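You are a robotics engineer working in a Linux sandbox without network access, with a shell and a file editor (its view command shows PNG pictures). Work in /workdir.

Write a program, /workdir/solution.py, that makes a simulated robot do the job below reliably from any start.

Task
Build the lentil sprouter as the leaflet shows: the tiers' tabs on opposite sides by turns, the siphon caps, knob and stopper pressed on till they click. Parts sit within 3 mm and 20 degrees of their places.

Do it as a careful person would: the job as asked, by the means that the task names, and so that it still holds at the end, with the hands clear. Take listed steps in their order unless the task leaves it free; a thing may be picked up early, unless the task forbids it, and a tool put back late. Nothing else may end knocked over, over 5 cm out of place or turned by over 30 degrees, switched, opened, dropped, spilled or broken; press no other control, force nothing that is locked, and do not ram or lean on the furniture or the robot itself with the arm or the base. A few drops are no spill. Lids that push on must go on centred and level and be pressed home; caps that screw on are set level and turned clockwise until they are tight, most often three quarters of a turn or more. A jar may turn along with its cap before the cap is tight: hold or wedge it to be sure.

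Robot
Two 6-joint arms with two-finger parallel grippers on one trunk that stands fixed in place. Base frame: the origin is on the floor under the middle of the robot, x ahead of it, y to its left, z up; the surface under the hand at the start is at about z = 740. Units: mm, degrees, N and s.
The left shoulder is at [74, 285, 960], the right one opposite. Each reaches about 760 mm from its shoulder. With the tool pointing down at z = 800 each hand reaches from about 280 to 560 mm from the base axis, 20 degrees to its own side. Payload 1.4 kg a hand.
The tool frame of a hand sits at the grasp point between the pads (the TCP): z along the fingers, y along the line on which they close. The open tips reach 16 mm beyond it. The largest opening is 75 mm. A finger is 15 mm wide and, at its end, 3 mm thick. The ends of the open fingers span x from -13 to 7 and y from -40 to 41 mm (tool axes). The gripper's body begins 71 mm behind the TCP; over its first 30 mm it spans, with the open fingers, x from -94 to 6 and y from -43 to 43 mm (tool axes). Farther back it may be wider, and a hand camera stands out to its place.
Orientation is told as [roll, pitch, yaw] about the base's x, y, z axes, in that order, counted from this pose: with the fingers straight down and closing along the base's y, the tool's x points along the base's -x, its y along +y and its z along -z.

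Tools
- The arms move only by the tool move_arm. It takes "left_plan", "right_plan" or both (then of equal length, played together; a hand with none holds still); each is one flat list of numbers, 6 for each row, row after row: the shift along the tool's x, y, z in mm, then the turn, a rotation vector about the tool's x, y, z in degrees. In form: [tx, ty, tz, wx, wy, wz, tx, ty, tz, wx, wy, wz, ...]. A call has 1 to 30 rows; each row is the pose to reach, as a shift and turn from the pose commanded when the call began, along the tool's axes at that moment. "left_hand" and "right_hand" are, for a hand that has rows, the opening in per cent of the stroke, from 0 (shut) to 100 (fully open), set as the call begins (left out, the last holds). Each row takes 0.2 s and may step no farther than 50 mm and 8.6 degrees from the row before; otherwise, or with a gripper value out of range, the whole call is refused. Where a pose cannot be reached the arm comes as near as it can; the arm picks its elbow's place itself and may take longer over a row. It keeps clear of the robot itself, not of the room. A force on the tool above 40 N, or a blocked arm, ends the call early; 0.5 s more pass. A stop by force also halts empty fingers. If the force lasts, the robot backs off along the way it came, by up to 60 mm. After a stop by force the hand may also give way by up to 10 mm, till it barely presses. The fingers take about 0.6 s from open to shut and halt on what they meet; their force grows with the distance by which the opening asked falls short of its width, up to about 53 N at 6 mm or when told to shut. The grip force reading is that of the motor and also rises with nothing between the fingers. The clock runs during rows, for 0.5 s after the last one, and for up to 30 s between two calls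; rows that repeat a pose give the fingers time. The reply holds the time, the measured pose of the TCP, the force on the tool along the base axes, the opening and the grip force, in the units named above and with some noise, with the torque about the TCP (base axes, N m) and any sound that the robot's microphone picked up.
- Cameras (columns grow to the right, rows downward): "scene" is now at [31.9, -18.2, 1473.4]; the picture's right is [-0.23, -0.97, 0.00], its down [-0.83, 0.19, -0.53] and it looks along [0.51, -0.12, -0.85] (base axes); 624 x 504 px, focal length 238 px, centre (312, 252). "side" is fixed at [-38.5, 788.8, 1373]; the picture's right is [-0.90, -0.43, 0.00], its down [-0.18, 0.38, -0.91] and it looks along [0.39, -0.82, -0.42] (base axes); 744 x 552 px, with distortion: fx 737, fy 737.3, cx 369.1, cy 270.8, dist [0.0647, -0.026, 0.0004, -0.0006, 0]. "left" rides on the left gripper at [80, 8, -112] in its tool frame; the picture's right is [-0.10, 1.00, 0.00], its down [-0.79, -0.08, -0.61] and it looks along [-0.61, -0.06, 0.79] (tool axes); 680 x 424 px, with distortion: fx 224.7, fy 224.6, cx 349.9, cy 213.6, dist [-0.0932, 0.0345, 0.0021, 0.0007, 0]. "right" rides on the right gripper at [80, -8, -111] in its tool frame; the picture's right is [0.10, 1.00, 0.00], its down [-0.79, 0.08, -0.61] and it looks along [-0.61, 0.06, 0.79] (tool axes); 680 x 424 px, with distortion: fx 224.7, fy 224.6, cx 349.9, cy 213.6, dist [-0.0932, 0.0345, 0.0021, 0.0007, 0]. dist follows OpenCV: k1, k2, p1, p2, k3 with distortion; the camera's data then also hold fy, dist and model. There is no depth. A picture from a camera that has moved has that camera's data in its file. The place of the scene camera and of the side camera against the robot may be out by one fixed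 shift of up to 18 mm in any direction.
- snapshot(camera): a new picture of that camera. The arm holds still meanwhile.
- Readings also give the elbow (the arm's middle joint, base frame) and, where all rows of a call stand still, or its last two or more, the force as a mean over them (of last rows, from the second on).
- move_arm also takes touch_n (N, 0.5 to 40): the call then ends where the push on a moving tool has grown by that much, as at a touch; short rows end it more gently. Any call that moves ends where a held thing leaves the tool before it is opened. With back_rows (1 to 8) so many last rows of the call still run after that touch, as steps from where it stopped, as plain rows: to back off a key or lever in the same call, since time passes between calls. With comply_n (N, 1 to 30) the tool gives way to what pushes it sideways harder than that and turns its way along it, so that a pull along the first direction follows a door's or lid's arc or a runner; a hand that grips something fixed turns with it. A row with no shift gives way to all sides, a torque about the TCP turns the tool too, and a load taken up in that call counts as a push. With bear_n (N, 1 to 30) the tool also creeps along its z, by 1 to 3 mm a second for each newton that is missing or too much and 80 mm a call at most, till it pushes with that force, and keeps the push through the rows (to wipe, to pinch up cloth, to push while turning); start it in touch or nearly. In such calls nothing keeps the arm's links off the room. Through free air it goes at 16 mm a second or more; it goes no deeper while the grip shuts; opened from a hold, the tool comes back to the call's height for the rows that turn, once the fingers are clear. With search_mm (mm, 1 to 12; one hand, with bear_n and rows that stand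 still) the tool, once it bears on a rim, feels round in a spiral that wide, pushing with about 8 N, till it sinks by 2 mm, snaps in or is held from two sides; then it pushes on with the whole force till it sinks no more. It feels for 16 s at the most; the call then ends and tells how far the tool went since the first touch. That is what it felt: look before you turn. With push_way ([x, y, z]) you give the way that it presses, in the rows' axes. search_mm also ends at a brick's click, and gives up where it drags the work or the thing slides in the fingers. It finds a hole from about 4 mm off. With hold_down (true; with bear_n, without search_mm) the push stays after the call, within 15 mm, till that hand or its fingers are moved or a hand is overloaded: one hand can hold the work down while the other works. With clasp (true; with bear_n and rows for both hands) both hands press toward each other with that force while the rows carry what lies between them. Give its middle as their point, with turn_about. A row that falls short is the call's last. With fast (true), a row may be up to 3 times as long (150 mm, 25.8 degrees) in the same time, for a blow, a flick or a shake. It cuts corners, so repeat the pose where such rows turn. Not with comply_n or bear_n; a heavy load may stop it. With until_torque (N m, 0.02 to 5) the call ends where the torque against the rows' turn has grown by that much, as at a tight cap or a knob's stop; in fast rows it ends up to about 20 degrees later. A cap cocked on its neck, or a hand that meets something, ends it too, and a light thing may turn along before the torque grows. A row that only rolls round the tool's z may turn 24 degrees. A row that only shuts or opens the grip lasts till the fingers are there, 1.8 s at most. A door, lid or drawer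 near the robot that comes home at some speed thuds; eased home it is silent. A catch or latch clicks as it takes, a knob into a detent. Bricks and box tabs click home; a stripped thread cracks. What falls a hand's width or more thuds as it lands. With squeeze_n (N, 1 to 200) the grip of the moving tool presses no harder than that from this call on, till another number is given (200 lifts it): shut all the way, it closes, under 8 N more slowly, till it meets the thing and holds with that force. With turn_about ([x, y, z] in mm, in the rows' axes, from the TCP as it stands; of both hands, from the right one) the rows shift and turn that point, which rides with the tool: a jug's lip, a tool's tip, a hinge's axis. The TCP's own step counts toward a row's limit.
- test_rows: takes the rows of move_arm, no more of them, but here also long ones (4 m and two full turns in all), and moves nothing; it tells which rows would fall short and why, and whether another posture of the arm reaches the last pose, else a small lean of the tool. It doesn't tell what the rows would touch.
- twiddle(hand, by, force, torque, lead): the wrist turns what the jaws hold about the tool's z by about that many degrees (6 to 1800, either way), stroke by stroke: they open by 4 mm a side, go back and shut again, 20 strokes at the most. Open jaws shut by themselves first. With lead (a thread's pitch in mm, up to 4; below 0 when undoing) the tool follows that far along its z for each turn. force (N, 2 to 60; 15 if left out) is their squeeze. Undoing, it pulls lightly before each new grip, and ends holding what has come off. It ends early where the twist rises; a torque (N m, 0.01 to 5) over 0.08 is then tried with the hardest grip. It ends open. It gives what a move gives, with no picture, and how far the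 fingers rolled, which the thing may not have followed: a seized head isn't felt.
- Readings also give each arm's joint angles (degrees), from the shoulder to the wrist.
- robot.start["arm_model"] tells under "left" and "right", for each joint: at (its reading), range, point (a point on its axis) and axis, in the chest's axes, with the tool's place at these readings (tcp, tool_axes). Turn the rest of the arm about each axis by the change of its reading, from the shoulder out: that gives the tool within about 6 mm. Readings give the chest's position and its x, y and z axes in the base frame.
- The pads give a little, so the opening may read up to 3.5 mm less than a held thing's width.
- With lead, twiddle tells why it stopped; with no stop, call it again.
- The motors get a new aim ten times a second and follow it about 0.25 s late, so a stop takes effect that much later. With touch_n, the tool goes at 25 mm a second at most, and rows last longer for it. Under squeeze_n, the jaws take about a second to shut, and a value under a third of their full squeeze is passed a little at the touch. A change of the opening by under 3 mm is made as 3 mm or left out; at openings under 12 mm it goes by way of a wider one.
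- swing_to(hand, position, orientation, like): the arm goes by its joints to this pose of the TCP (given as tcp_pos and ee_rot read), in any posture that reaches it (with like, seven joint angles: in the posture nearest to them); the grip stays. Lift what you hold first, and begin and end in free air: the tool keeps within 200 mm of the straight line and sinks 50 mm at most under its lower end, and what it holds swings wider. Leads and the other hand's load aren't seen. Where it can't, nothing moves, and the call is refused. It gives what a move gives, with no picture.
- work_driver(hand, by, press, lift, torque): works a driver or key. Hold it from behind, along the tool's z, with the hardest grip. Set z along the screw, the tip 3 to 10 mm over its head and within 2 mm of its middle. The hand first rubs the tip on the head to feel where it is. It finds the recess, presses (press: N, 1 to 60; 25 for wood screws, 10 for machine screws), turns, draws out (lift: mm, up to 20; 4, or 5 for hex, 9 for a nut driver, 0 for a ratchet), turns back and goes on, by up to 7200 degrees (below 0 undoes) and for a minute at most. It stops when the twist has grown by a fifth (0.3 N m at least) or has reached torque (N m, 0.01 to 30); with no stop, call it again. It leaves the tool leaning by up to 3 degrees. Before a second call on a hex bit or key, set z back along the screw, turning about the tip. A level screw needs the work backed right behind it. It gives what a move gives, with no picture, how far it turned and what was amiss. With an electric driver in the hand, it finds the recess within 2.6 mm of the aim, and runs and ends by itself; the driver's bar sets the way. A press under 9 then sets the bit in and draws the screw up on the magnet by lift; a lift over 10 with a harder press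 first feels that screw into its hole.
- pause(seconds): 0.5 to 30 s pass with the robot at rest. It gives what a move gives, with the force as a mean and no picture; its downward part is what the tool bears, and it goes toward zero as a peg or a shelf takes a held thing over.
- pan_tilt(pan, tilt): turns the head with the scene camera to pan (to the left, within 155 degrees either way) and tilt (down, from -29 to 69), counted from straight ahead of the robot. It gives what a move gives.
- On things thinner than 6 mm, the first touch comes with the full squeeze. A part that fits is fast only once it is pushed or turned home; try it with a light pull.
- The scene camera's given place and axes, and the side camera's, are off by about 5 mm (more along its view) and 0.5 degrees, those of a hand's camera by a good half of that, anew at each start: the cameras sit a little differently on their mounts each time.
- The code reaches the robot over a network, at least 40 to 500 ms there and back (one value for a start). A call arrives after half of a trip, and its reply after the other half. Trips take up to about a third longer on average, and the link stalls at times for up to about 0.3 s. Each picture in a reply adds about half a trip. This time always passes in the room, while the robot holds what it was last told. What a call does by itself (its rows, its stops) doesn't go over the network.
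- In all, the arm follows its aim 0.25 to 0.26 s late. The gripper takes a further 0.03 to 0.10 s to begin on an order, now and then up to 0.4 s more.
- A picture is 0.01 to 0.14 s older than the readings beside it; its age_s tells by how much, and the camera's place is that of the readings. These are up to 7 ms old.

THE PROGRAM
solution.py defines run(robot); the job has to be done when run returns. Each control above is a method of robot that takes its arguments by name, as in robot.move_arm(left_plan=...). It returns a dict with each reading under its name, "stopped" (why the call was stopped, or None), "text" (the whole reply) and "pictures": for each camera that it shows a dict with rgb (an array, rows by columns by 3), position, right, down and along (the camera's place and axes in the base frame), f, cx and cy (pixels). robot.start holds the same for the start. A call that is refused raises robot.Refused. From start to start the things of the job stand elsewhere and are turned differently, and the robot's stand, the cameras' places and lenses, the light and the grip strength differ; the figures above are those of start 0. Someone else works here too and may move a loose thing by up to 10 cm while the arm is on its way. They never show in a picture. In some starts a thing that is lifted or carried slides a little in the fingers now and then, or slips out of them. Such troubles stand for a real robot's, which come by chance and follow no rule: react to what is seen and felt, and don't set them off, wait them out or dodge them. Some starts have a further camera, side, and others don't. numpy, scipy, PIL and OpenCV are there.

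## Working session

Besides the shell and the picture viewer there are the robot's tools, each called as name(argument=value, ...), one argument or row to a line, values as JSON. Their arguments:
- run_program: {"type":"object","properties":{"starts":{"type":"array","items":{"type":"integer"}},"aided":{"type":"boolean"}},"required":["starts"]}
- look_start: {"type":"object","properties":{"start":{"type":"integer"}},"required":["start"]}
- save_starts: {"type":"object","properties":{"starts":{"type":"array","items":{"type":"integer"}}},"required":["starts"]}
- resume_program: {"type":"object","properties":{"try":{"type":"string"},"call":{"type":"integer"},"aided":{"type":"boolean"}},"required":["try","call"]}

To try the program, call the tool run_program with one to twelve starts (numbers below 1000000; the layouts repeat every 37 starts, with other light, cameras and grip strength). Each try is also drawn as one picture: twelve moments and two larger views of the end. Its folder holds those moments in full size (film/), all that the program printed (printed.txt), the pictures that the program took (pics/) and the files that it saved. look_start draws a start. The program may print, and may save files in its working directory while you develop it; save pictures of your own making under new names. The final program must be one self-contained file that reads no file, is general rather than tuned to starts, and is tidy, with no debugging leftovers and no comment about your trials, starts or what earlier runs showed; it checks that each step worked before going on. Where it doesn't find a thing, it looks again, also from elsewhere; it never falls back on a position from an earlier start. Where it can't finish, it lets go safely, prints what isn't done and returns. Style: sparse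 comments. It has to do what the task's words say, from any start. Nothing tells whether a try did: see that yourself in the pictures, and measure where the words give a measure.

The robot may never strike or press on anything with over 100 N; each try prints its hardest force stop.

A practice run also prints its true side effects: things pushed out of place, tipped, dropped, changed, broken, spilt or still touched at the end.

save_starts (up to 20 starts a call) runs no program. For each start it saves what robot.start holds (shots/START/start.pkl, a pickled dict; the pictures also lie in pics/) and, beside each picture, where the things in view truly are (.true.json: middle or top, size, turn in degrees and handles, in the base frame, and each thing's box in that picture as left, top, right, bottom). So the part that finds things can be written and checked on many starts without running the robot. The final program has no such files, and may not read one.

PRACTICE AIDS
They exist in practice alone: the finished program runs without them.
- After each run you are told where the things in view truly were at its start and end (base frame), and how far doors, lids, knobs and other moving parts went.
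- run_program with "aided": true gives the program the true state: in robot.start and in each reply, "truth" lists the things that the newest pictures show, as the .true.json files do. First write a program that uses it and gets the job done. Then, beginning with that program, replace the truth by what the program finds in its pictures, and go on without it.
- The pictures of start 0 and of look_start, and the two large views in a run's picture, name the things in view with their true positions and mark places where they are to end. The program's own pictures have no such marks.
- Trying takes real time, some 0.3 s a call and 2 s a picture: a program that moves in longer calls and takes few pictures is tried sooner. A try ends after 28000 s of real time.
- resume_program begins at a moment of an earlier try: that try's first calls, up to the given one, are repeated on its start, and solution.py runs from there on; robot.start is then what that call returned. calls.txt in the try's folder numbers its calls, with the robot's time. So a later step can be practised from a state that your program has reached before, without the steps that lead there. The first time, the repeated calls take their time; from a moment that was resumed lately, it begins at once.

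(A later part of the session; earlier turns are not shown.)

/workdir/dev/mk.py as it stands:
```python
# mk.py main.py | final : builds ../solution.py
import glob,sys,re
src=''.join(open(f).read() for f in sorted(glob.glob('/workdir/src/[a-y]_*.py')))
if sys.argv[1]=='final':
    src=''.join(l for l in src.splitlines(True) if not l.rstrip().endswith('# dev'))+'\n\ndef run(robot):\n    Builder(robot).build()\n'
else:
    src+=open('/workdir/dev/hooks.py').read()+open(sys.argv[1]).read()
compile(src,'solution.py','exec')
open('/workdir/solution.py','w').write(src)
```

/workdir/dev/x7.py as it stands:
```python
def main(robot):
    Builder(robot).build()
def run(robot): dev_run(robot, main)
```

run_program(
  starts=[122,123,125,126,127,128,129,130,131,133,134,146],
  aided=false,
)

```text
start 122: the program ran to its end; ended at 638 s after 358 calls; force stops 0; side effects: none; picture: runs/049_start122/film.png
truly, at the start (base frame, mm): sprouter catch bowl middle [508.0, -118.0, 765.0], turned -89.0 degrees; green sprouting tier middle [540.0, -290.0, 761.0], turned -9.0 degrees; yellow sprouting tier middle [366.0, 108.0, 761.0], turned 86.0 degrees; orange sprouting tier middle [535.0, 54.0, 761.0], turned 11.0 degrees; sprouter lid middle [317.0, -355.0, 752.0], turned -113.0 degrees; siphon cap middle [363.0, -161.0, 751.0], turned -107.0 degrees; siphon cap middle [427.0, -164.0, 751.0], turned -117.0 degrees; siphon cap middle [283.0, -239.0, 749.0], turned 76.0 degrees; wooden lid knob middle [323.0, -28.0, 754.0], turned -125.0 degrees; filler stopper middle [346.0, -232.0, 752.0], turned -160.0 degrees; vent cap middle [307.0, 259.0, 748.0], turned -89.0 degrees; stuffer crosshead middle [402.0, 320.0, 751.0], turned -85.0 degrees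; hand wheel middle [497.0, 257.0, 752.0], turned -89.0 degrees; wing nut middle [310.0, 399.0, 750.0], turned -59.0 degrees; stuffer piston middle [541.0, 352.0, 822.0], turned -149.0 degrees
truly, at the end (base frame, mm): sprouter catch bowl middle [508.0, -118.0, 765.0], turned -89.0 degrees; green sprouting tier middle [509.0, -128.0, 805.0], turned -87.0 degrees; yellow sprouting tier middle [508.0, -109.0, 841.0], turned 91.0 degrees; orange sprouting tier middle [508.0, -128.0, 877.0], turned -89.0 degrees; sprouter lid middle [508.0, -117.0, 904.0], turned -89.0 degrees; siphon cap middle [508.0, -95.0, 841.0], turned 53.0 degrees; siphon cap middle [509.0, -142.0, 805.0], turned 165.0 degrees; siphon cap middle [508.0, -142.0, 877.0], turned -81.0 degrees; wooden lid knob middle [508.0, -117.0, 916.0], turned -24.0 degrees; filler stopper middle [509.0, -152.0, 915.0], turned -21.0 degrees; wing nut middle [309.0, 484.0, 750.0], turned -119.0 degrees; wing nut middle [310.0, 399.0, 750.0], turned -59.0 degrees; stuffing nozzle middle [339.0, 584.0, 751.0], turned -89.0 degrees; vent cap middle [307.0, 259.0, 748.0], turned -89.0 degrees; stuffer crosshead middle [402.0, 320.0, 751.0], turned -85.0 degrees; stuffer stand middle [500.0, 512.0, 824.0], turned -89.0 degrees
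The sprouter is built.

start 123: the program ran to its end; ended at 789 s after 429 calls; force stops 0; side effects: none; picture: runs/049_start123/film.png
truly, at the start (base frame, mm): sprouter catch bowl middle [543.0, -154.0, 765.0], turned -89.0 degrees; green sprouting tier middle [573.0, -371.0, 761.0], turned -135.0 degrees; yellow sprouting tier middle [408.0, 74.0, 761.0], turned 83.0 degrees; orange sprouting tier middle [571.0, 19.0, 761.0], turned 11.0 degrees; sprouter lid middle [379.0, -341.0, 752.0], turned 65.0 degrees; siphon cap middle [376.0, -112.0, 749.0], turned -170.0 degrees; siphon cap middle [422.0, -87.0, 749.0], turned -130.0 degrees; siphon cap middle [392.0, -211.0, 751.0], turned -73.0 degrees; wooden lid knob middle [354.0, -186.0, 754.0], turned -43.0 degrees; filler stopper middle [467.0, -240.0, 752.0], turned -35.0 degrees; vent cap middle [343.0, 224.0, 748.0], turned -89.0 degrees; stuffer crosshead middle [437.0, 285.0, 751.0], turned -85.0 degrees; hand wheel middle [533.0, 221.0, 752.0], turned -89.0 degrees; wing nut middle [346.0, 364.0, 750.0], turned -59.0 degrees; stuffer piston middle [576.0, 317.0, 822.0], turned -149.0 degrees
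truly, at the end (base frame, mm): sprouter catch bowl middle [555.0, -203.0, 765.0], turned -90.0 degrees; green sprouting tier middle [557.0, -213.0, 805.0], turned -89.0 degrees; yellow sprouting tier middle [557.0, -194.0, 841.0], turned 91.0 degrees; orange sprouting tier middle [559.0, -215.0, 877.0], turned -87.0 degrees; sprouter lid middle [557.0, -205.0, 904.0], turned -89.0 degrees; siphon cap middle [557.0, -180.0, 841.0], turned 3.0 degrees; siphon cap middle [557.0, -227.0, 805.0], turned 57.0 degrees; siphon cap middle [559.0, -229.0, 877.0], turned -33.0 degrees; wooden lid knob middle [557.0, -205.0, 916.0], turned 77.0 degrees; filler stopper middle [558.0, -240.0, 915.0], turned -46.0 degrees; wing nut middle [345.0, 449.0, 750.0], turned -119.0 degrees; wing nut middle [346.0, 364.0, 750.0], turned -59.0 degrees; stuffing nozzle middle [374.0, 549.0, 751.0], turned -89.0 degrees; vent cap middle [343.0, 224.0, 748.0], turned -89.0 degrees; stuffer crosshead middle [437.0, 285.0, 751.0], turned -85.0 degrees
The sprouter is built.

start 125: the program ran to its end; ended at 639 s after 414 calls; force stops 0; side effects: none; picture: runs/049_start125/film.png
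truly, at the start (base frame, mm): sprouter catch bowl middle [508.0, -260.0, 765.0], turned -89.0 degrees; green sprouting tier middle [542.0, -438.0, 761.0], turned -5.0 degrees; yellow sprouting tier middle [364.0, -37.0, 761.0], turned 66.0 degrees; orange sprouting tier middle [535.0, -88.0, 761.0], turned 11.0 degrees; sprouter lid middle [318.0, -477.0, 752.0], turned 47.0 degrees; siphon cap middle [414.0, -141.0, 749.0], turned 17.0 degrees; siphon cap middle [365.0, -338.0, 751.0], turned -108.0 degrees; siphon cap middle [295.0, -306.0, 749.0], turned 122.0 degrees; wooden lid knob middle [342.0, -185.0, 754.0], turned -9.0 degrees; filler stopper middle [323.0, -256.0, 752.0], turned -150.0 degrees; vent cap middle [307.0, 117.0, 748.0], turned -89.0 degrees; stuffer crosshead middle [402.0, 179.0, 751.0], turned -85.0 degrees; hand wheel middle [497.0, 115.0, 752.0], turned -89.0 degrees; wing nut middle [310.0, 258.0, 750.0], turned -59.0 degrees; stuffer piston middle [541.0, 211.0, 822.0], turned -149.0 degrees; wing nut middle [309.0, 343.0, 750.0], turned -119.0 degrees
truly, at the end (base frame, mm): sprouter catch bowl middle [508.0, -260.0, 765.0], turned -89.0 degrees; green sprouting tier middle [509.0, -269.0, 805.0], turned -88.0 degrees; yellow sprouting tier middle [507.0, -249.0, 841.0], turned 93.0 degrees; orange sprouting tier middle [508.0, -269.0, 877.0], turned -88.0 degrees; sprouter lid middle [508.0, -259.0, 904.0], turned -88.0 degrees; siphon cap middle [510.0, -283.0, 805.0], turned 66.0 degrees; siphon cap middle [506.0, -235.0, 841.0], turned -42.0 degrees; siphon cap middle [508.0, -283.0, 877.0], turned 59.0 degrees; wooden lid knob middle [508.0, -259.0, 916.0], turned 112.0 degrees; filler stopper middle [509.0, -294.0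, 915.0], turned -18.0 degrees; stuffing nozzle middle [339.0, 443.0, 751.0], turned -89.0 degrees; wing nut middle [309.0, 343.0, 750.0], turned -119.0 degrees; wing nut middle [310.0, 258.0, 750.0], turned -59.0 degrees; piston seal middle [401.0, 569.0, 745.0], turned -89.0 degrees; stuffer stand middle [500.0, 370.0, 824.0], turned -89.0 degrees
The sprouter is built.

start 126: the program ran to its end; ended at 625 s after 402 calls; force stops 0; side effects: none; picture: runs/049_start126/film.png
truly, at the start (base frame, mm): sprouter catch bowl middle [579.0, -260.0, 765.0], turned -89.0 degrees; green sprouting tier middle [611.0, -431.0, 761.0], turned -9.0 degrees; yellow sprouting tier middle [488.0, -16.0, 761.0], turned 42.0 degrees; orange sprouting tier middle [606.0, -88.0, 761.0], turned 11.0 degrees; sprouter lid middle [436.0, -452.0, 752.0], turned -69.0 degrees; siphon cap middle [439.0, -172.0, 749.0], turned 14.0 degrees; siphon cap middle [519.0, -177.0, 751.0], turned -97.0 degrees; siphon cap middle [430.0, -284.0, 749.0], turned -15.0 degrees; wooden lid knob middle [367.0, -276.0, 754.0], turned 129.0 degrees; filler stopper middle [412.0, -236.0, 752.0], turned 154.0 degrees; vent cap middle [378.0, 117.0, 748.0], turned -89.0 degrees; stuffer crosshead middle [472.0, 179.0, 751.0], turned -85.0 degrees; wing nut middle [381.0, 258.0, 750.0], turned -59.0 degrees; hand wheel middle [568.0, 115.0, 752.0], turned -89.0 degrees; wing nut middle [380.0, 343.0, 750.0], turned -119.0 degrees; stuffer piston middle [612.0, 211.0, 822.0], turned -149.0 degrees
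truly, at the end (base frame, mm): sprouter catch bowl middle [579.0, -260.0, 765.0], turned -89.0 degrees; green sprouting tier middle [579.0, -270.0, 805.0], turned -93.0 degrees; yellow sprouting tier middle [580.0, -252.0, 841.0], turned 87.0 degrees; orange sprouting tier middle [579.0, -271.0, 877.0], turned -93.0 degrees; sprouter lid middle [578.0, -260.0, 904.0], turned -94.0 degrees; siphon cap middle [578.0, -285.0, 877.0], turned -13.0 degrees; siphon cap middle [578.0, -284.0, 805.0], turned -150.0 degrees; siphon cap middle [581.0, -238.0, 841.0], turned 4.0 degrees; wooden lid knob middle [578.0, -260.0, 916.0], turned -105.0 degrees; filler stopper middle [576.0, -295.0, 915.0], turned -120.0 degrees; wing nut middle [380.0, 343.0, 750.0], turned -119.0 degrees; stuffing nozzle middle [410.0, 443.0, 751.0], turned -89.0 degrees; wing nut middle [381.0, 258.0, 750.0], turned -59.0 degrees; piston seal middle [472.0, 569.0, 745.0], turned -89.0 degrees
The sprouter is built.

start 127: the program ran to its end; ended at 599 s after 354 calls; force stops 0; side effects: none; picture: runs/049_start127/film.png
truly, at the start (base frame, mm): sprouter catch bowl middle [543.0, -224.0, 765.0], turned -89.0 degrees; green sprouting tier middle [570.0, -478.0, 761.0], turned -132.0 degrees; yellow sprouting tier middle [410.0, -5.0, 761.0], turned 67.0 degrees; orange sprouting tier middle [571.0, -52.0, 761.0], turned 11.0 degrees; sprouter lid middle [401.0, -416.0, 752.0], turned -69.0 degrees; siphon cap middle [453.0, -145.0, 751.0], turned -78.0 degrees; siphon cap middle [399.0, -225.0, 751.0], turned -95.0 degrees; siphon cap middle [470.0, -337.0, 749.0], turned 59.0 degrees; wooden lid knob middle [326.0, -237.0, 754.0], turned -15.0 degrees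; filler stopper middle [353.0, -310.0, 752.0], turned 21.0 degrees; vent cap middle [343.0, 153.0, 748.0], turned -89.0 degrees; stuffer crosshead middle [437.0, 214.0, 751.0], turned -85.0 degrees; hand wheel middle [533.0, 151.0, 752.0], turned -89.0 degrees; wing nut middle [346.0, 293.0, 750.0], turned -59.0 degrees; stuffer piston middle [576.0, 246.0, 822.0], turned -149.0 degrees
truly, at the end (base frame, mm): sprouter catch bowl middle [543.0, -224.0, 765.0], turned -89.0 degrees; green sprouting tier middle [544.0, -234.0, 805.0], turned -88.0 degrees; yellow sprouting tier middle [543.0, -215.0, 841.0], turned 92.0 degrees; orange sprouting tier middle [543.0, -235.0, 877.0], turned -85.0 degrees; sprouter lid middle [543.0, -224.0, 904.0], turned -86.0 degrees; siphon cap middle [543.0, -201.0, 841.0], turned -135.0 degrees; siphon cap middle [545.0, -249.0, 877.0], turned -31.0 degrees; siphon cap middle [544.0, -248.0, 805.0], turned 2.0 degrees; wooden lid knob middle [543.0, -224.0, 916.0], turned 118.0 degrees; filler stopper middle [545.0, -259.0, 915.0], turned 115.0 degrees; wing nut middle [344.0, 378.0, 750.0], turned -119.0 degrees; stuffing nozzle middle [374.0, 478.0, 751.0], turned -89.0 degrees; wing nut middle [346.0, 293.0, 750.0], turned -59.0 degrees; piston seal middle [436.0, 604.0, 745.0], turned -89.0 degrees
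The sprouter is built.

start 128: the program ran to its end; ended at 718 s after 433 calls; force stops 0; side effects: none; picture: runs/049_start128/film.png
truly, at the start (base frame, mm): sprouter catch bowl middle [597.0, -163.0, 765.0], turned -113.0 degrees; green sprouting tier middle [670.0, -373.0, 761.0], turned -40.0 degrees; yellow sprouting tier middle [442.0, 98.0, 761.0], turned 65.0 degrees; orange sprouting tier middle [606.0, 54.0, 761.0], turned 11.0 degrees; sprouter lid middle [417.0, -316.0, 752.0], turned 138.0 degrees; siphon cap middle [438.0, -59.0, 749.0], turned 157.0 degrees; siphon cap middle [425.0, -112.0, 751.0], turned -99.0 degrees; siphon cap middle [523.0, -274.0, 749.0], turned -21.0 degrees; wooden lid knob middle [369.0, -132.0, 754.0], turned 142.0 degrees; filler stopper middle [347.0, -211.0, 752.0], turned 96.0 degrees; vent cap middle [378.0, 259.0, 748.0], turned -89.0 degrees; stuffer crosshead middle [472.0, 320.0, 751.0], turned -85.0 degrees; hand wheel middle [568.0, 257.0, 752.0], turned -89.0 degrees; wing nut middle [381.0, 399.0, 750.0], turned -59.0 degrees
truly, at the end (base frame, mm): sprouter catch bowl middle [540.0, -148.0, 765.0], turned -114.0 degrees; green sprouting tier middle [541.0, -159.0, 805.0], turned -88.0 degrees; yellow sprouting tier middle [540.0, -140.0, 841.0], turned 93.0 degrees; orange sprouting tier middle [540.0, -160.0, 877.0], turned -87.0 degrees; sprouter lid middle [540.0, -150.0, 904.0], turned -89.0 degrees; siphon cap middle [539.0, -126.0, 841.0], turned 5.0 degrees; siphon cap middle [540.0, -174.0, 877.0], turned -157.0 degrees; siphon cap middle [541.0, -173.0, 805.0], turned 53.0 degrees; wooden lid knob middle [540.0, -150.0, 916.0], turned -107.0 degrees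; filler stopper middle [540.0, -185.0, 915.0], turned -133.0 degrees; wing nut middle [380.0, 484.0, 750.0], turned -119.0 degrees; wing nut middle [381.0, 399.0, 750.0], turned -59.0 degrees; vent cap middle [378.0, 259.0, 748.0], turned -89.0 degrees; stuffing nozzle middle [409.0, 585.0, 751.0], turned -89.0 degrees; stuffer crosshead middle [472.0, 320.0, 751.0], turned -85.0 degrees
The sprouter is built.

start 129: the program ran to its end; ended at 935 s after 467 calls; force stops 0; side effects: none; picture: runs/049_start129/film.png
truly, at the start (base frame, mm): sprouter catch bowl middle [529.0, -211.0, 765.0], turned -114.0 degrees; green sprouting tier middle [552.0, -420.0, 761.0], turned 131.0 degrees; yellow sprouting tier middle [368.0, 43.0, 761.0], turned 64.0 degrees; orange sprouting tier middle [535.0, -17.0, 761.0], turned 11.0 degrees; sprouter lid middle [344.0, -378.0, 752.0], turned 64.0 degrees; siphon cap middle [372.0, -255.0, 749.0], turned 178.0 degrees; siphon cap middle [398.0, -173.0, 751.0], turned -60.0 degrees; siphon cap middle [440.0, -149.0, 749.0], turned -122.0 degrees; wooden lid knob middle [290.0, -211.0, 754.0], turned 174.0 degrees; filler stopper middle [285.0, -115.0, 752.0], turned 67.0 degrees; vent cap middle [307.0, 188.0, 748.0], turned -89.0 degrees; hand wheel middle [497.0, 186.0, 752.0], turned -89.0 degrees; stuffer crosshead middle [402.0, 250.0, 751.0], turned -85.0 degrees; wing nut middle [310.0, 328.0, 750.0], turned -59.0 degrees; stuffer piston middle [541.0, 282.0, 822.0], turned -149.0 degrees
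truly, at the end (base frame, mm): sprouter catch bowl middle [467.0, -229.0, 765.0], turned -115.0 degrees; green sprouting tier middle [468.0, -240.0, 805.0], turned -86.0 degrees; yellow sprouting tier middle [467.0, -220.0, 841.0], turned 94.0 degrees; orange sprouting tier middle [469.0, -240.0, 877.0], turned -88.0 degrees; sprouter lid middle [468.0, -229.0, 904.0], turned -87.0 degrees; siphon cap middle [469.0, -254.0, 805.0], turned -57.0 degrees; siphon cap middle [466.0, -206.0, 841.0], turned 108.0 degrees; siphon cap middle [469.0, -254.0, 877.0], turned 72.0 degrees; wooden lid knob middle [468.0, -229.0, 916.0], turned -53.0 degrees; filler stopper middle [470.0, -264.0, 915.0], turned 79.0 degrees; wing nut middle [309.0, 413.0, 750.0], turned -119.0 degrees; wing nut middle [310.0, 328.0, 750.0], turned -59.0 degrees; stuffing nozzle middle [339.0, 514.0, 751.0], turned -89.0 degrees; vent cap middle [307.0, 188.0, 748.0], turned -89.0 degrees; stuffer crosshead middle [402.0, 250.0, 751.0], turned -85.0 degrees; piston seal middle [401.0, 640.0, 745.0], turned -89.0 degrees
The sprouter is built.

start 130: the program ran to its end; ended at 639 s after 405 calls; force stops 0; side effects: none; picture: runs/049_start130/film.png
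truly, at the start (base frame, mm): sprouter catch bowl middle [543.0, -224.0, 765.0], turned -89.0 degrees; green sprouting tier middle [576.0, -396.0, 761.0], turned -9.0 degrees; yellow sprouting tier middle [400.0, 13.0, 761.0], turned 61.0 degrees; orange sprouting tier middle [571.0, -52.0, 761.0], turned 11.0 degrees; sprouter lid middle [365.0, -431.0, 752.0], turned 23.0 degrees; siphon cap middle [422.0, -145.0, 749.0], turned 104.0 degrees; siphon cap middle [414.0, -201.0, 751.0], turned -87.0 degrees; siphon cap middle [455.0, -306.0, 749.0], turned -44.0 degrees; wooden lid knob middle [314.0, -116.0, 754.0], turned -124.0 degrees; filler stopper middle [384.0, -272.0, 752.0], turned 60.0 degrees; vent cap middle [343.0, 153.0, 748.0], turned -89.0 degrees; stuffer crosshead middle [437.0, 214.0, 751.0], turned -85.0 degrees; wing nut middle [346.0, 293.0, 750.0], turned -59.0 degrees; hand wheel middle [533.0, 151.0, 752.0], turned -89.0 degrees; stuffer piston middle [576.0, 246.0, 822.0], turned -149.0 degrees; wing nut middle [345.0, 378.0, 750.0], turned -119.0 degrees
truly, at the end (base frame, mm): sprouter catch bowl middle [543.0, -224.0, 765.0], turned -89.0 degrees; green sprouting tier middle [544.0, -235.0, 805.0], turned -90.0 degrees; yellow sprouting tier middle [544.0, -215.0, 841.0], turned 90.0 degrees; orange sprouting tier middle [544.0, -234.0, 877.0], turned -87.0 degrees; sprouter lid middle [544.0, -224.0, 904.0], turned -87.0 degrees; siphon cap middle [544.0, -201.0, 841.0], turned 11.0 degrees; siphon cap middle [544.0, -248.0, 877.0], turned -15.0 degrees; siphon cap middle [544.0, -249.0, 805.0], turned 58.0 degrees; wooden lid knob middle [544.0, -224.0, 916.0], turned -12.0 degrees; filler stopper middle [546.0, -259.0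, 915.0], turned -178.0 degrees; wing nut middle [345.0, 378.0, 750.0], turned -119.0 degrees; stuffing nozzle middle [374.0, 478.0, 751.0], turned -89.0 degrees; wing nut middle [346.0, 293.0, 750.0], turned -59.0 degrees; piston seal middle [436.0, 604.0, 745.0], turned -89.0 degrees; vent cap middle [343.0, 153.0, 748.0], turned -89.0 degrees; stuffer crosshead middle [437.0, 214.0, 751.0], turned -85.0 degrees
Trouble: the green tier is not where it was.
The sprouter is built.

start 131: the program ran to its end; ended at 692 s after 385 calls; force stops 0; side effects: none; picture: runs/049_start131/film.png
truly, at the start (base frame, mm): sprouter catch bowl middle [508.0, -260.0, 765.0], turned -89.0 degrees; green sprouting tier middle [540.0, -431.0, 761.0], turned -9.0 degrees; yellow sprouting tier middle [376.0, -43.0, 761.0], turned 54.0 degrees; orange sprouting tier middle [535.0, -88.0, 761.0], turned 11.0 degrees; sprouter lid middle [359.0, -485.0, 752.0], turned 133.0 degrees; siphon cap middle [432.0, -173.0, 749.0], turned 138.0 degrees; siphon cap middle [405.0, -222.0, 751.0], turned -101.0 degrees; siphon cap middle [369.0, -314.0, 749.0], turned -85.0 degrees; wooden lid knob middle [326.0, -207.0, 754.0], turned -62.0 degrees; filler stopper middle [319.0, -263.0, 752.0], turned -37.0 degrees; vent cap middle [307.0, 117.0, 748.0], turned -89.0 degrees; stuffer crosshead middle [402.0, 179.0, 751.0], turned -85.0 degrees; hand wheel middle [497.0, 115.0, 752.0], turned -89.0 degrees; wing nut middle [310.0, 258.0, 750.0], turned -59.0 degrees; stuffer piston middle [541.0, 211.0, 822.0], turned -149.0 degrees; wing nut middle [309.0, 343.0, 750.0], turned -119.0 degrees
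truly, at the end (base frame, mm): sprouter catch bowl middle [508.0, -260.0, 765.0], turned -89.0 degrees; green sprouting tier middle [508.0, -271.0, 805.0], turned -89.0 degrees; yellow sprouting tier middle [508.0, -252.0, 841.0], turned 92.0 degrees; orange sprouting tier middle [508.0, -271.0, 877.0], turned -88.0 degrees; sprouter lid middle [508.0, -261.0, 904.0], turned -89.0 degrees; siphon cap middle [508.0, -285.0, 805.0], turned -40.0 degrees; siphon cap middle [507.0, -238.0, 841.0], turned 62.0 degrees; siphon cap middle [509.0, -285.0, 877.0], turned 1.0 degrees; wooden lid knob middle [508.0, -261.0, 916.0], turned 58.0 degrees; filler stopper middle [508.0, -296.0, 915.0], turned 93.0 degrees; wing nut middle [309.0, 343.0, 750.0], turned -119.0 degrees; stuffing nozzle middle [339.0, 443.0, 751.0], turned -89.0 degrees; wing nut middle [310.0, 258.0, 750.0], turned -59.0 degrees; piston seal middle [401.0, 569.0, 745.0], turned -89.0 degrees; stuffer stand middle [500.0, 370.0, 824.0], turned -89.0 degrees
The sprouter is built.

start 133: the program ran to its end; ended at 645 s after 409 calls; force stops 0; side effects: none; picture: runs/049_start133/film.png
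truly, at the start (base frame, mm): sprouter catch bowl middle [600.0, -147.0, 765.0], turned -66.0 degrees; green sprouting tier middle [634.0, -358.0, 761.0], turned 158.0 degrees; yellow sprouting tier middle [436.0, 98.0, 761.0], turned 40.0 degrees; orange sprouting tier middle [606.0, 54.0, 761.0], turned 11.0 degrees; sprouter lid middle [437.0, -300.0, 752.0], turned -60.0 degrees; siphon cap middle [469.0, -170.0, 749.0], turned -129.0 degrees; siphon cap middle [444.0, -96.0, 751.0], turned -83.0 degrees; siphon cap middle [557.0, -281.0, 749.0], turned 21.0 degrees; wooden lid knob middle [382.0, -29.0, 754.0], turned -117.0 degrees; filler stopper middle [422.0, -182.0, 752.0], turned -142.0 degrees; vent cap middle [378.0, 259.0, 748.0], turned -89.0 degrees; stuffer crosshead middle [472.0, 320.0, 751.0], turned -85.0 degrees; hand wheel middle [568.0, 257.0, 752.0], turned -89.0 degrees; wing nut middle [381.0, 399.0, 750.0], turned -59.0 degrees; stuffer piston middle [612.0, 352.0, 822.0], turned -149.0 degrees
truly, at the end (base frame, mm): sprouter catch bowl middle [600.0, -147.0, 765.0], turned -66.0 degrees; green sprouting tier middle [600.0, -156.0, 805.0], turned -89.0 degrees; yellow sprouting tier middle [600.0, -136.0, 841.0], turned 90.0 degrees; orange sprouting tier middle [600.0, -157.0, 877.0], turned -88.0 degrees; sprouter lid middle [599.0, -147.0, 904.0], turned -91.0 degrees; siphon cap middle [600.0, -170.0, 805.0], turned 176.0 degrees; siphon cap middle [601.0, -171.0, 877.0], turned -43.0 degrees; siphon cap middle [600.0, -122.0, 841.0], turned -129.0 degrees; wooden lid knob middle [599.0, -147.0, 916.0], turned -28.0 degrees; filler stopper middle [598.0, -182.0, 915.0], turned -44.0 degrees; wing nut middle [380.0, 484.0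, 750.0], turned -119.0 degrees; wing nut middle [381.0, 399.0, 750.0], turned -59.0 degrees; stuffing nozzle middle [410.0, 584.0, 751.0], turned -89.0 degrees; vent cap middle [378.0, 259.0, 748.0], turned -89.0 degrees; stuffer crosshead middle [472.0, 320.0, 751.0], turned -85.0 degrees
The sprouter is built.

start 134: the program ran to its end; ended at 719 s after 446 calls; force stops 0; side effects: none; picture: runs/049_start134/film.png
truly, at the start (base frame, mm): sprouter catch bowl middle [608.0, -152.0, 765.0], turned -107.0 degrees; green sprouting tier middle [646.0, -325.0, 761.0], turned -9.0 degrees; yellow sprouting tier middle [472.0, 93.0, 761.0], turned 39.0 degrees; orange sprouting tier middle [646.0, 40.0, 761.0], turned 14.0 degrees; sprouter lid middle [467.0, -385.0, 752.0], turned -66.0 degrees; siphon cap middle [491.0, -243.0, 749.0], turned -34.0 degrees; siphon cap middle [486.0, -179.0, 751.0], turned -92.0 degrees; siphon cap middle [416.0, -270.0, 749.0], turned -82.0 degrees; wooden lid knob middle [431.0, -192.0, 754.0], turned -104.0 degrees; filler stopper middle [463.0, -120.0, 752.0], turned -18.0 degrees; vent cap middle [413.0, 224.0, 748.0], turned -89.0 degrees; stuffer crosshead middle [508.0, 285.0, 751.0], turned -85.0 degrees; wing nut middle [416.0, 364.0, 750.0], turned -59.0 degrees; hand wheel middle [604.0, 221.0, 752.0], turned -89.0 degrees
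truly, at the end (base frame, mm): sprouter catch bowl middle [579.0, -128.0, 765.0], turned -105.0 degrees; green sprouting tier middle [579.0, -138.0, 805.0], turned -89.0 degrees; yellow sprouting tier middle [579.0, -119.0, 841.0], turned 90.0 degrees; orange sprouting tier middle [580.0, -138.0, 877.0], turned -87.0 degrees; sprouter lid middle [580.0, -128.0, 904.0], turned -92.0 degrees; siphon cap middle [579.0, -152.0, 805.0], turned -20.0 degrees; siphon cap middle [579.0, -105.0, 841.0], turned -31.0 degrees; siphon cap middle [581.0, -152.0, 877.0], turned 164.0 degrees; wooden lid knob middle [580.0, -128.0, 916.0], turned 14.0 degrees; filler stopper middle [579.0, -163.0, 915.0], turned 33.0 degrees; wing nut middle [415.0, 449.0, 750.0], turned -119.0 degrees; wing nut middle [416.0, 364.0, 750.0], turned -59.0 degrees; stuffing nozzle middle [445.0, 549.0, 751.0], turned -89.0 degrees; vent cap middle [413.0, 224.0, 748.0], turned -89.0 degrees
The sprouter is built.

start 146: the program ran to its end; ended at 749 s after 410 calls; force stops 0; side effects: none; picture: runs/049_start146/film.png
truly, at the start (base frame, mm): sprouter catch bowl middle [648.0, -192.0, 765.0], turned -102.0 degrees; green sprouting tier middle [682.0, -360.0, 761.0], turned -9.0 degrees; yellow sprouting tier middle [496.0, 26.0, 761.0], turned 45.0 degrees; orange sprouting tier middle [677.0, -17.0, 761.0], turned 11.0 degrees; sprouter lid middle [499.0, -420.0, 752.0], turned -58.0 degrees; siphon cap middle [561.0, -76.0, 749.0], turned -52.0 degrees; siphon cap middle [500.0, -121.0, 751.0], turned -113.0 degrees; siphon cap middle [537.0, -143.0, 749.0], turned 60.0 degrees; wooden lid knob middle [447.0, -158.0, 754.0], turned 30.0 degrees; filler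 stopper middle [552.0, -328.0, 752.0], turned -123.0 degrees; vent cap middle [449.0, 188.0, 748.0], turned -89.0 degrees; wing nut middle [452.0, 328.0, 750.0], turned -59.0 degrees; stuffer crosshead middle [543.0, 250.0, 751.0], turned -85.0 degrees; hand wheel middle [639.0, 186.0, 752.0], turned -89.0 degrees
truly, at the end (base frame, mm): sprouter catch bowl middle [648.0, -192.0, 765.0], turned -102.0 degrees; green sprouting tier middle [648.0, -203.0, 805.0], turned -89.0 degrees; yellow sprouting tier middle [649.0, -183.0, 841.0], turned 89.0 degrees; orange sprouting tier middle [649.0, -203.0, 877.0], turned -85.0 degrees; sprouter lid middle [648.0, -192.0, 904.0], turned -89.0 degrees; siphon cap middle [649.0, -169.0, 841.0], turned -138.0 degrees; siphon cap middle [650.0, -217.0, 877.0], turned -80.0 degrees; siphon cap middle [648.0, -217.0, 805.0], turned -74.0 degrees; wooden lid knob middle [648.0, -192.0, 916.0], turned 141.0 degrees; filler stopper middle [648.0, -227.0, 915.0], turned -70.0 degrees; wing nut middle [451.0, 413.0, 750.0], turned -119.0 degrees; wing nut middle [452.0, 328.0, 750.0], turned -59.0 degrees; stuffing nozzle middle [480.0, 514.0, 751.0], turned -89.0 degrees
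The sprouter is built.
```

View /workdir/runs/049_start123/film.png

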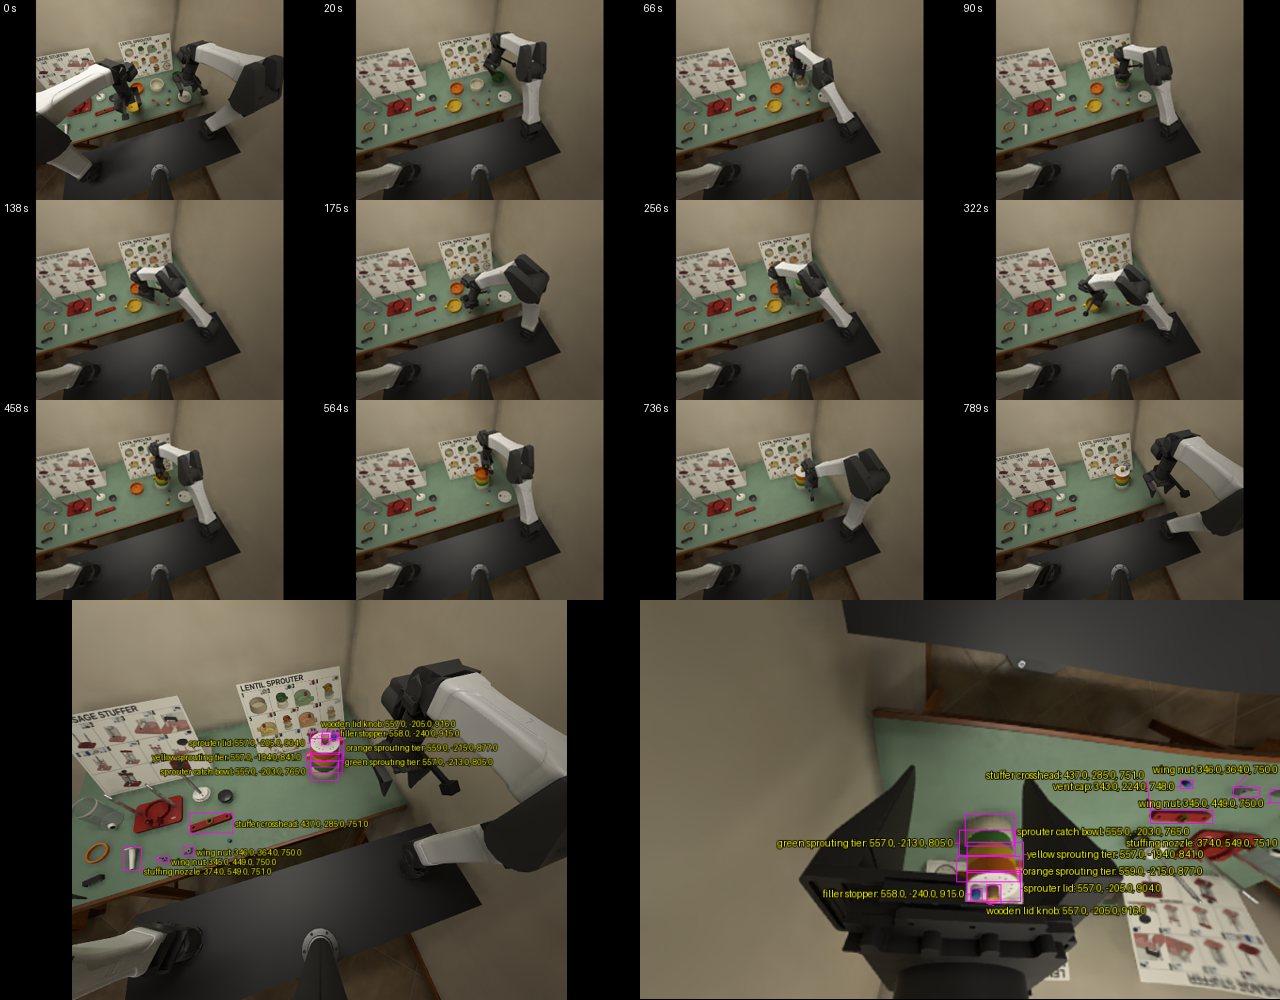

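```bash
cd /workdir && cp solution.py dev/final_v1.py && cp -r src src_ctx11 && sed -n 140,313p src/c_arm.py
```

```text
            raise Failed(f'a move was refused: {refusal}')
        self.clicked |= any(sound in str(self.reply.get('heard')) for sound in ('snap', 'click'))
        log('  play', self.name, len(path), options, '->', origin(self.pose), 'err', to_twist(inverse(self.base @ links(path[-1])[3]) @ self.read), 'F', self.force, 'gap', self.gap, self.reply['stopped'], self.reply.get('heard'), [l for l in self.reply['text'].split('\n') if not l.startswith(('time_s', 'left_', 'right_', 'chest', 'head', 'truth', 'heard', 'stopped', 'left joints', 'right joints'))])  # dev
        if self.reply.get('heard'): log('HEARD', self.reply['heard'])  # dev
        if self.reply['stopped'] and 'touch_n' not in options: log('STOPPED', self.reply['stopped'])  # dev
        if self.held and gap is None and self.gap < self.held.kind.width / 2:
            lost, self.held = self.held, None
            lost.last_spot = origin(self.pose)
            raise Failed(f'the {lost.name} slipped out of the fingers')
        if 'out of reach' in self.reply['text'] and self.miss(path[-1]) > 8:
            raise Failed('the arm cannot get there')
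        return self.reply['stopped']

    def miss(self, q):
        """How far the tool is from where these joint readings would have it, in millimetres at arm's length."""
        twist = to_twist(inverse(self.base @ links(q)[3]) @ self.read)
        return max(norm(twist[:3]), 3 * norm(twist[3:]))

    def go(self, goal, pace=15.0, rest=0, **options):
        """A straight move of about pace millimetres a row."""
        start = self.pose
        twist = to_twist(inverse(start) @ goal)
        count = int(np.clip(np.ceil(max(norm(twist[:3]) / pace, norm(twist[3:]) / 5)), 1, 30 - rest))
        shares = np.minimum(np.arange(1, count + rest + 1) / count, 1)
        return self.play(self.joints(start @ from_twist(shares[:, None] * twist)), **options)

    def lower(self, goal, touch=5.0, pace=4.0):
        """Goes down to goal; False if something is in the way. Friction can feel like a touch, so it tries again."""
        for _ in range(6):
            height = self.pose[2, 3]
            touched = self.go(goal, pace, touch_n=touch)
            if self.leaning:
                raise Failed('the arm touches something')
            if not touched:
                return True
            if height - self.pose[2, 3] < 1.0:
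                break
        return False

    def approach(self, goal):
        """Goes down to goal and makes up for what it misses, in part at last, as a stretched arm overshoots."""
        free = self.lower(goal, pace=6)
        for share, slack in ((1, 1.5), (0.4, 3.5), (0.4, 3.5)):
            miss = origin(self.pose - goal)
            if norm(miss) > slack and (free or share == 1):
                free = self.lower(shift(*(1 - share) * miss) @ goal)
        return self.pose[2, 3] < goal[2, 3] + (7 if free else 4)

    def push(self, most, travel):
        """Pushes straight down, harder step by step, until something clicks; ends without force.

        The wrist is far softer than the shoulder, so each joint is led by its own share of the force.
        """
        line, commanded = self.pose, self.read
        for force in np.arange(5, 1.6 * most, 2.5):
            q = self.joints(shift(z=self.pose[2, 3] - line[2, 3] - 0.5) @ line)
            levers = np.degrees((self.pose_at(q + 0.01 * np.eye(6))[:, 2, 3] - self.pose_at(q)[2, 3]) / 0.01)
            aim = q - force * levers / STIFFNESS
            if not self.slack(aim) > -10:
                break
            stopped = self.play([aim], since=commanded)
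            commanded = self.read if stopped else self.base @ links(aim)[3]
            log('    push', force, 'lead', aim - self.q, 'off', origin(self.pose - line), 'F', self.force)  # dev
            if stopped or self.clicked or self.force[2] > most or line[2, 3] - self.pose[2, 3] > travel + force / 2.5:
                break
        # Under load the joints read deeper than the tool is, so it may take more than one step to ease off.
        for _ in range(3):
            self.play(np.linspace(self.read_joints(commanded), self.q, 5)[1:], since=commanded)
            commanded = self.base @ links(self.joints(lifted(self.pose, -self.force[2] / 4)))[3]
            if self.force[2] < 5:
                break

    def set_gap(self, gap, rows=3, **options):
        self.play(np.tile(self.q, (rows, 1)), gap, **options)

    def follow(self, path, gap=None):
        """Runs along a finely sampled path of joint readings, starting and ending gently."""
        poses = links(path)[3]
        steps = to_twist(inverse(poses[:-1]) @ poses[1:])
        length = np.append(0, np.cumsum(np.maximum(norm(steps[:, :3]) / 36, norm(steps[:, 3:]) / 6) + 1e-6))
        calls = int(np.ceil(length[-1] / 19))
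        count = int(np.ceil(1.4 * length[-1] / calls)) + 1
        share = np.append(np.arange(1, count + 1) / count, 1)
        share = share - 0.4 * np.sin(2 * np.pi * share) / (2 * np.pi)
        for call in range(calls):
            places = (call + share) * length[-1] / calls
            rows = np.stack([np.interp(places, length, joint) for joint in path.T], -1)
            if self.play(rows, gap) or self.leaning or self.miss(rows[-1]) > 18:
                return False
        return True

    def snapshot(self):
        view = View(self.robot.snapshot(camera=self.name)['pictures'][self.name], self.tint)
        view.arm, view.q = self, self.read_joints(view.pose @ inverse(self.mount))
        view.gap = self.gap
        return view

    def measure_mount(self, views):
        """The open fingertips show how the camera sits on the hand."""
        shifts = []
        for view in views:
            placed, view.pose = view.pose, self.mount
            view.hidden[:] = 0
            tips = [finger_piece(0, side, view.gap) for side in (-1, 1)]
            fit = Fit(view, tips, 'black', [4, 4, 4], (12, 8, 4, 2.5, 2.5), usable=lambda points: points[:, 2] > -8)
            view.pose = placed
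            if fit.quality > 0.6:
                shifts.append(fit.shift)
        if shifts:
            self.errors[12:15] = self.expected[12:15] = MOUNT_BIAS - np.median(shifts, 0)
        log('mount', self.name, np.array(shifts))  # dev
        return bool(shifts)


class Mark:
    """A place that stays the same from picture to picture."""

    def __init__(self, point, spread):
        self.point, self.expected, self.spread = np.array(point, float), np.array(point, float), np.array(spread, float)


class Calibration:
    """Least squares over all sightings, for the arms' errors and the places of the marks."""

    def __init__(self, arms):
        self.arms, self.sightings = arms, []

    def add(self, view, seen):
        axes = view.pose[:3, :3]
        points = np.array([(point - origin(view.pose)) @ axes for _, point, _ in seen])
        covariances = np.array([axes.T @ covariance @ axes + 0.1 ** 2 * np.eye(3) for _, _, covariance in seen])
        view.sighting = dict(arm=view.arm, q=view.q, marks=[mark for mark, _, _ in seen], points=points,
                             covariances=covariances, wobble=np.zeros(6), weights=np.ones(len(seen)))
        self.sightings.append(view.sighting)

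    def solve(self, rounds=3):
        marks = list({id(mark): mark for sighting in self.sightings for mark in sighting['marks']}.values())
        first = {id(mark): 36 + 3 * k for k, mark in enumerate(marks)}
        expected = np.concatenate([arm.expected for arm in self.arms] + [mark.expected for mark in marks])
        prior = np.concatenate([ERROR_SPREAD] * 2 + [mark.spread for mark in marks]) ** -2.0
        for round_ in range(rounds + 1):
            state = np.concatenate([arm.errors for arm in self.arms] + [mark.point for mark in marks])
            normal, pull = np.diag(prior), prior * (expected - state)
            for sighting in self.sightings:
                slope, miss, trust = self.linearise(sighting, reweigh=round_ > 0)
                columns = np.concatenate([18 * self.arms.index(sighting['arm']) + np.arange(18)]
                                         + [first[id(mark)] + np.arange(3) for mark in sighting['marks']])
                normal[np.ix_(columns, columns)] += slope.T @ trust @ slope
                pull[columns] += slope.T @ trust @ miss
            if round_ < rounds:
                state = state + np.linalg.solve(normal, pull)
                for k, arm in enumerate(self.arms):
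                    arm.errors = state[18 * k:18 * k + 18]
                for mark in marks:
                    mark.point = state[first[id(mark)]:][:3]

    @staticmethod
    def linearise(sighting, reweigh):
        arm, count = sighting['arm'], len(sighting['marks'])
        cameras = arm.camera(sighting['q'], arm.errors + np.vstack([np.zeros(18), 0.01 * np.eye(18)]))
        cameras = np.concatenate([cameras, cameras[0] @ from_twist(0.01 * np.eye(6))])
        local = carry(inverse(cameras), [mark.point for mark in sighting['marks']]).reshape(25, -1)
        slope, miss = (local[1:] - local[0]).T / 0.01, sighting['points'].ravel() - local[0]
        sway = slope[:, 18:] * WOBBLE_SPREAD ** 2 @ slope[:, 18:].T
        for k, covariance in enumerate(sighting['covariances']):
            rows = slice(3 * k, 3 * k + 3)
            if reweigh:
                surprise = miss[rows] @ np.linalg.solve(covariance + sway[rows, rows], miss[rows])
                sighting['weights'][k] = 1 / (1 + (surprise / 12) ** 2)
            sway[rows, rows] += covariance / sighting['weights'][k] + (1 / sighting['weights'][k] - 1) * 0.2 * np.eye(3)
        trust = np.linalg.inv(sway)
        sighting['wobble'] = WOBBLE_SPREAD ** 2 * (slope[:, 18:].T @ trust @ miss)
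        sighting['miss'] = miss - slope[:, 18:] @ sighting['wobble']  # dev
        return np.hstack([slope[:, :18], np.kron(np.eye(count), cameras[0, :3, :3].T)]), miss, trust
```

```bash
cd /workdir/dev && python mk.py x7.py && cat res.py && cat ../src/d_parts.py
```

```text
# res.py RUNPREFIX : verdicts from the last truth in the logs (aided) and the troubles
exec(open('/workdir/dev/lib.py').read())
for d in sorted(glob.glob('/workdir/runs/%s*'%sys.argv[1])):
    L=open(d+'/out.txt').read().split('\n')
    pokes=''; 
    for l in L:
        w=l.split()
        if len(w)>2 and w[2]=='poke': pokes+='p'
        if len(w)>2 and w[2]=='pushed': pokes+='!' if w[3]=='True' else '?'
        if len(w)>2 and w[2]=='DONE': pokes+=' '
        if len(w)>2 and w[2]=='grip': pokes+='g'
        if len(w)>2 and w[2]=='TROUBLE': pokes+='T'
    print('==',os.path.basename(d),pokes.strip())
    for l in L:
        w=l.split()
        if len(w)>2 and (w[2] in ('TROUBLE','MOVED','STOPPED','NOT','TEST') or (w[2]=='HEARD' and w[3]!='snap') or l.split()[2:4]==['pressed','top']): print('  ',' '.join(w[:1]+w[2:])[:150])
        if len(w)>2 and w[2]=='held':
            v=np.array(l[l.index('[')+1:l.index(']')].split(),float); q=float(w[w.index('q')+1])
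            if norm(v)>3.5 or q<0.6: print('  ',' '.join(w[:1]+w[2:]))


# ---------------------------------------------------------------- parts

class Kind:
    def __init__(self, radius, height, rings, hold, wall=None, floor=0.0, hole=None, spigot=()):
        self.radius, self.height, self.wall, self.floor, self.hole = radius, height, wall, floor, hole
        self.hold_top, self.hold_depth, self.width = hold
        self.opening = max(self.width + 15, 24)
        self.big = radius > 30
        self.body, self.nested_body = (np.vstack([circle(r, z, 72 if self.big else 32) for r, z in shown])
                                       for shown in ([*spigot, *rings], rings))
        self.hull = np.vstack([circle(radius, z, 24 if self.big else 6) for z in (0, height)])


# Rings are (radius, z). A hold is the top of what the fingers take, how deep they reach, and its width.
# A hole is (x, z, radius) in the part's axes, whose x points to the tab or the filler neck.
BOWL = Kind(60, 50, [(59.1, 2.3), (58.8, 22.6), (56.3, 50.7)], (50, 20, 7), wall=52.0, floor=5)
TIER = Kind(55, 42, [(54.5, 5.6), (54.6, 42)], (42, 20, 3), wall=52.0, floor=10, hole=(24.0, 29.5, 2.8),
            spigot=[(49, 0)])
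LID = Kind(55, 11, [(54.9, 7.0), (54.9, 10.0)], (24, 10, 9), floor=10, hole=(35.0, 20.5, 6.5))
CAP = Kind(9, 22, [(8.3, 0.6), (8.75, 20.7), (7.5, 22.2)], (22, 14, 17))
KNOB = Kind(13, 28, [(12.5, 0.4), (12.9, 26), (11.75, 27.7)], (28, 17, 25))
STOPPER = Kind(10.5, 23, [(5.8, 0), (9.5, 8.3), (10.3, 13), (9, 22.8)], (23, 11, 20))
TAB = np.column_stack(grid((54, 76), (-6, 6), (12, 37)))
TIER.hull = np.vstack([TIER.hull, TAB])
# How deep a tier or the lid nests in what is under it.
NEST = 6.0
VENTS = circle(40.0, LID.floor, 18)[3:16]


class Part:
    def __init__(self, name, kind, colour):
        self.name, self.kind, self.colour = name, kind, colour
        self.mark = self.attitude = self.seen = self.last_spot = None
        self.turn_known = self.built = self.tumbled = False
        self.ground, self.turns = TABLE, 0.0

    def put(self, pose, across=30.0, up=1.5):
        """Places the part anew, with how far that may be out; the height is sure on the table."""
        self.mark, self.attitude = Mark(origin(pose), (across, across, up)), shift(*-origin(pose)) @ pose
        self.ground = self.middle[2] - (self.kind.radius if self.lying else self.kind.height / 2)
        if abs(self.ground - TABLE) < 1:
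            self.mark.spread[2] = 0.2
        self.last_spot, self.turns = self.spot, 0.0

    @property
    def pose(self):
        return shift(*self.mark.point) @ self.attitude

    @property
    def middle(self):
        return origin(self.pose @ shift(z=self.kind.height / 2))

    @property
    def spot(self):
        return np.append(self.middle[:2], self.ground)

    @property
    def yaw(self):
        return bearing(self.attitude[:3, 0])

    def turned(self, yaw):
        return self.attitude @ turn(Z, yaw - self.yaw)

    @property
    def upright(self):
        return self.attitude[2, 2] > 0.9

    @property
    def lying(self):
        return abs(self.attitude[2, 2]) < 0.9

    @property
    def flipped(self):
        return self.pose @ shift(z=self.kind.height) @ turn(X, 180)

    @property
    def on_table(self):
        return self.ground < TABLE + 4

    def body(self):
        return carry(self.pose, self.kind.body if self.on_table else self.kind.nested_body)

    def distance(self, points):
        """From points to the part, which is taken as a few rings and upright or lying cylinders."""
        kind = self.kind
        x, y, z = np.moveaxis((points - self.mark.point) @ self.attitude[:3, :3], -1, 0)

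        def solid(across, top):
            beyond = np.maximum(z - top, -z)
            return np.where((across > 0) | (beyond > 0), np.hypot(np.maximum(across, 0), np.maximum(beyond, 0)),
                            np.maximum(across, beyond))

        out = np.hypot(x, y)
        pieces = [solid(out - kind.radius, max(kind.floor - 7, 1) if kind.wall else kind.height)]
        if kind.wall:
            pieces.append(solid(np.maximum(out - kind.radius, kind.wall - out), kind.height))
        if kind is TIER and self.turn_known:
            pieces += [solid(np.maximum(np.abs(x - 65) - 10, np.abs(y) - 6), 40), solid(np.hypot(x - 24, y) - 5, 29)]
        elif kind is TIER:
            pieces.append(solid(out - 75, 40))
        elif kind is LID:
            pieces.append(solid(np.hypot(x - 34, y) - 11, 21) if self.turn_known else solid(out - 47, 21))
            pieces.append(solid(out - 5, 24))
        return np.min(pieces, 0)


def fit_part(view, part, pose, spread, reaches=(6, 4, 2.5, 2.5)):
    """The lid is measured by its vents where enough of them show; all else by its outline."""
    if part.kind is LID and part.turn_known:
        fit = SpotFit(view, pose, VENTS, spread)
        if fit.quality > 0.8:
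            return fit
    shape = part.kind.body if part.on_table or not part.mark else part.kind.nested_body
    return Fit(view, [carry(pose, shape)], part.colour, spread, reaches, 160 if part.kind.big else 48)


def resting(kind, spot, yaw, tilt):
    """The pose of a part that touches the ground, with its middle over spot and its top tilted toward yaw."""
    height = kind.height / 2 * np.abs(np.cos(np.radians(tilt))) + kind.radius * np.sin(np.radians(tilt))
    middle = shift(spot[..., 0], spot[..., 1], spot[..., 2] + height)
    return middle @ turn(Z, yaw) @ turn(Y, tilt) @ shift(z=-kind.height / 2)


def scores(view, part, feet, ground):
    """For places on a ground of some colour: how well the view shows the part there, and how much of it."""
    kind, eye = part.kind, origin(view.pose)
    away = feet - eye
    ring = heading(bearing(away)[:, None] + np.arange(15, 360, 30))
    far = np.cos(np.radians(np.arange(15, 360, 30))) > 0
    top = far | (norm(away[:, :2]) < kind.radius)[:, None]
    heights = np.where(top, kind.height, 9 if kind in (LID, STOPPER) else 2)
    rim = view.pixels(feet[:, None] + ring * (kind.radius - 1) + heights[..., None] * [0, 0, 1])
    middle = rim.mean(1, keepdims=True)
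    outward = (rim - middle) / (norm(rim - middle)[..., None] + 1e-6)
    slack = (1.0 + (6 if kind is CAP else 2.5) * view.focal[0] / norm(away))[:, None, None]
    inner, outer = rim - outward * np.minimum(slack, 0.45 * norm(rim - middle)[..., None]), rim + outward * slack
    shown = view.shows(inner) & view.shows(outer)
    inside = (view.match(part.colour, inner) + view.match(part.colour, (inner + 2 * middle) / 3)) / 2
    outside = view.match(part.colour, outer)
    if ground:
        outside = (outside + 1 - view.match(ground, outer)) / 2
    return ((inside - outside) * shown).mean(1), shown.mean(1)


def best_places(views, part, centre, radius, ground, count):
    """The likeliest places for a part within radius of centre, as (score, foot), best first."""
    step = 4.0 if part.kind.big else 2.5
    span = np.arange(-radius, radius + step, step)
    feet = np.column_stack(grid(centre[0] + span, centre[1] + span, [centre[2]]))
    feet = feet[norm(feet - centre) <= radius]
    middles = feet + [0, 0, part.kind.height * 0.7]
    feet = feet[np.max([view.match(part.colour, view.pixels(middles)) for view in views], 0) > 0.3]
    total, seen = np.sum([scores(view, part, feet, ground) for view in views], 0) if len(feet) else np.zeros((2, 0))
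    score = total / np.maximum(seen, 0.7 if len(views) == 1 else 1.5)
    places = []
    while len(places) < count and len(score) and score.max() > 0.25:
        best = np.argmax(score)
        places.append((score[best], feet[best]))
        score[norm(feet - feet[best]) < 1.9 * part.kind.radius] = 0
    return places
```

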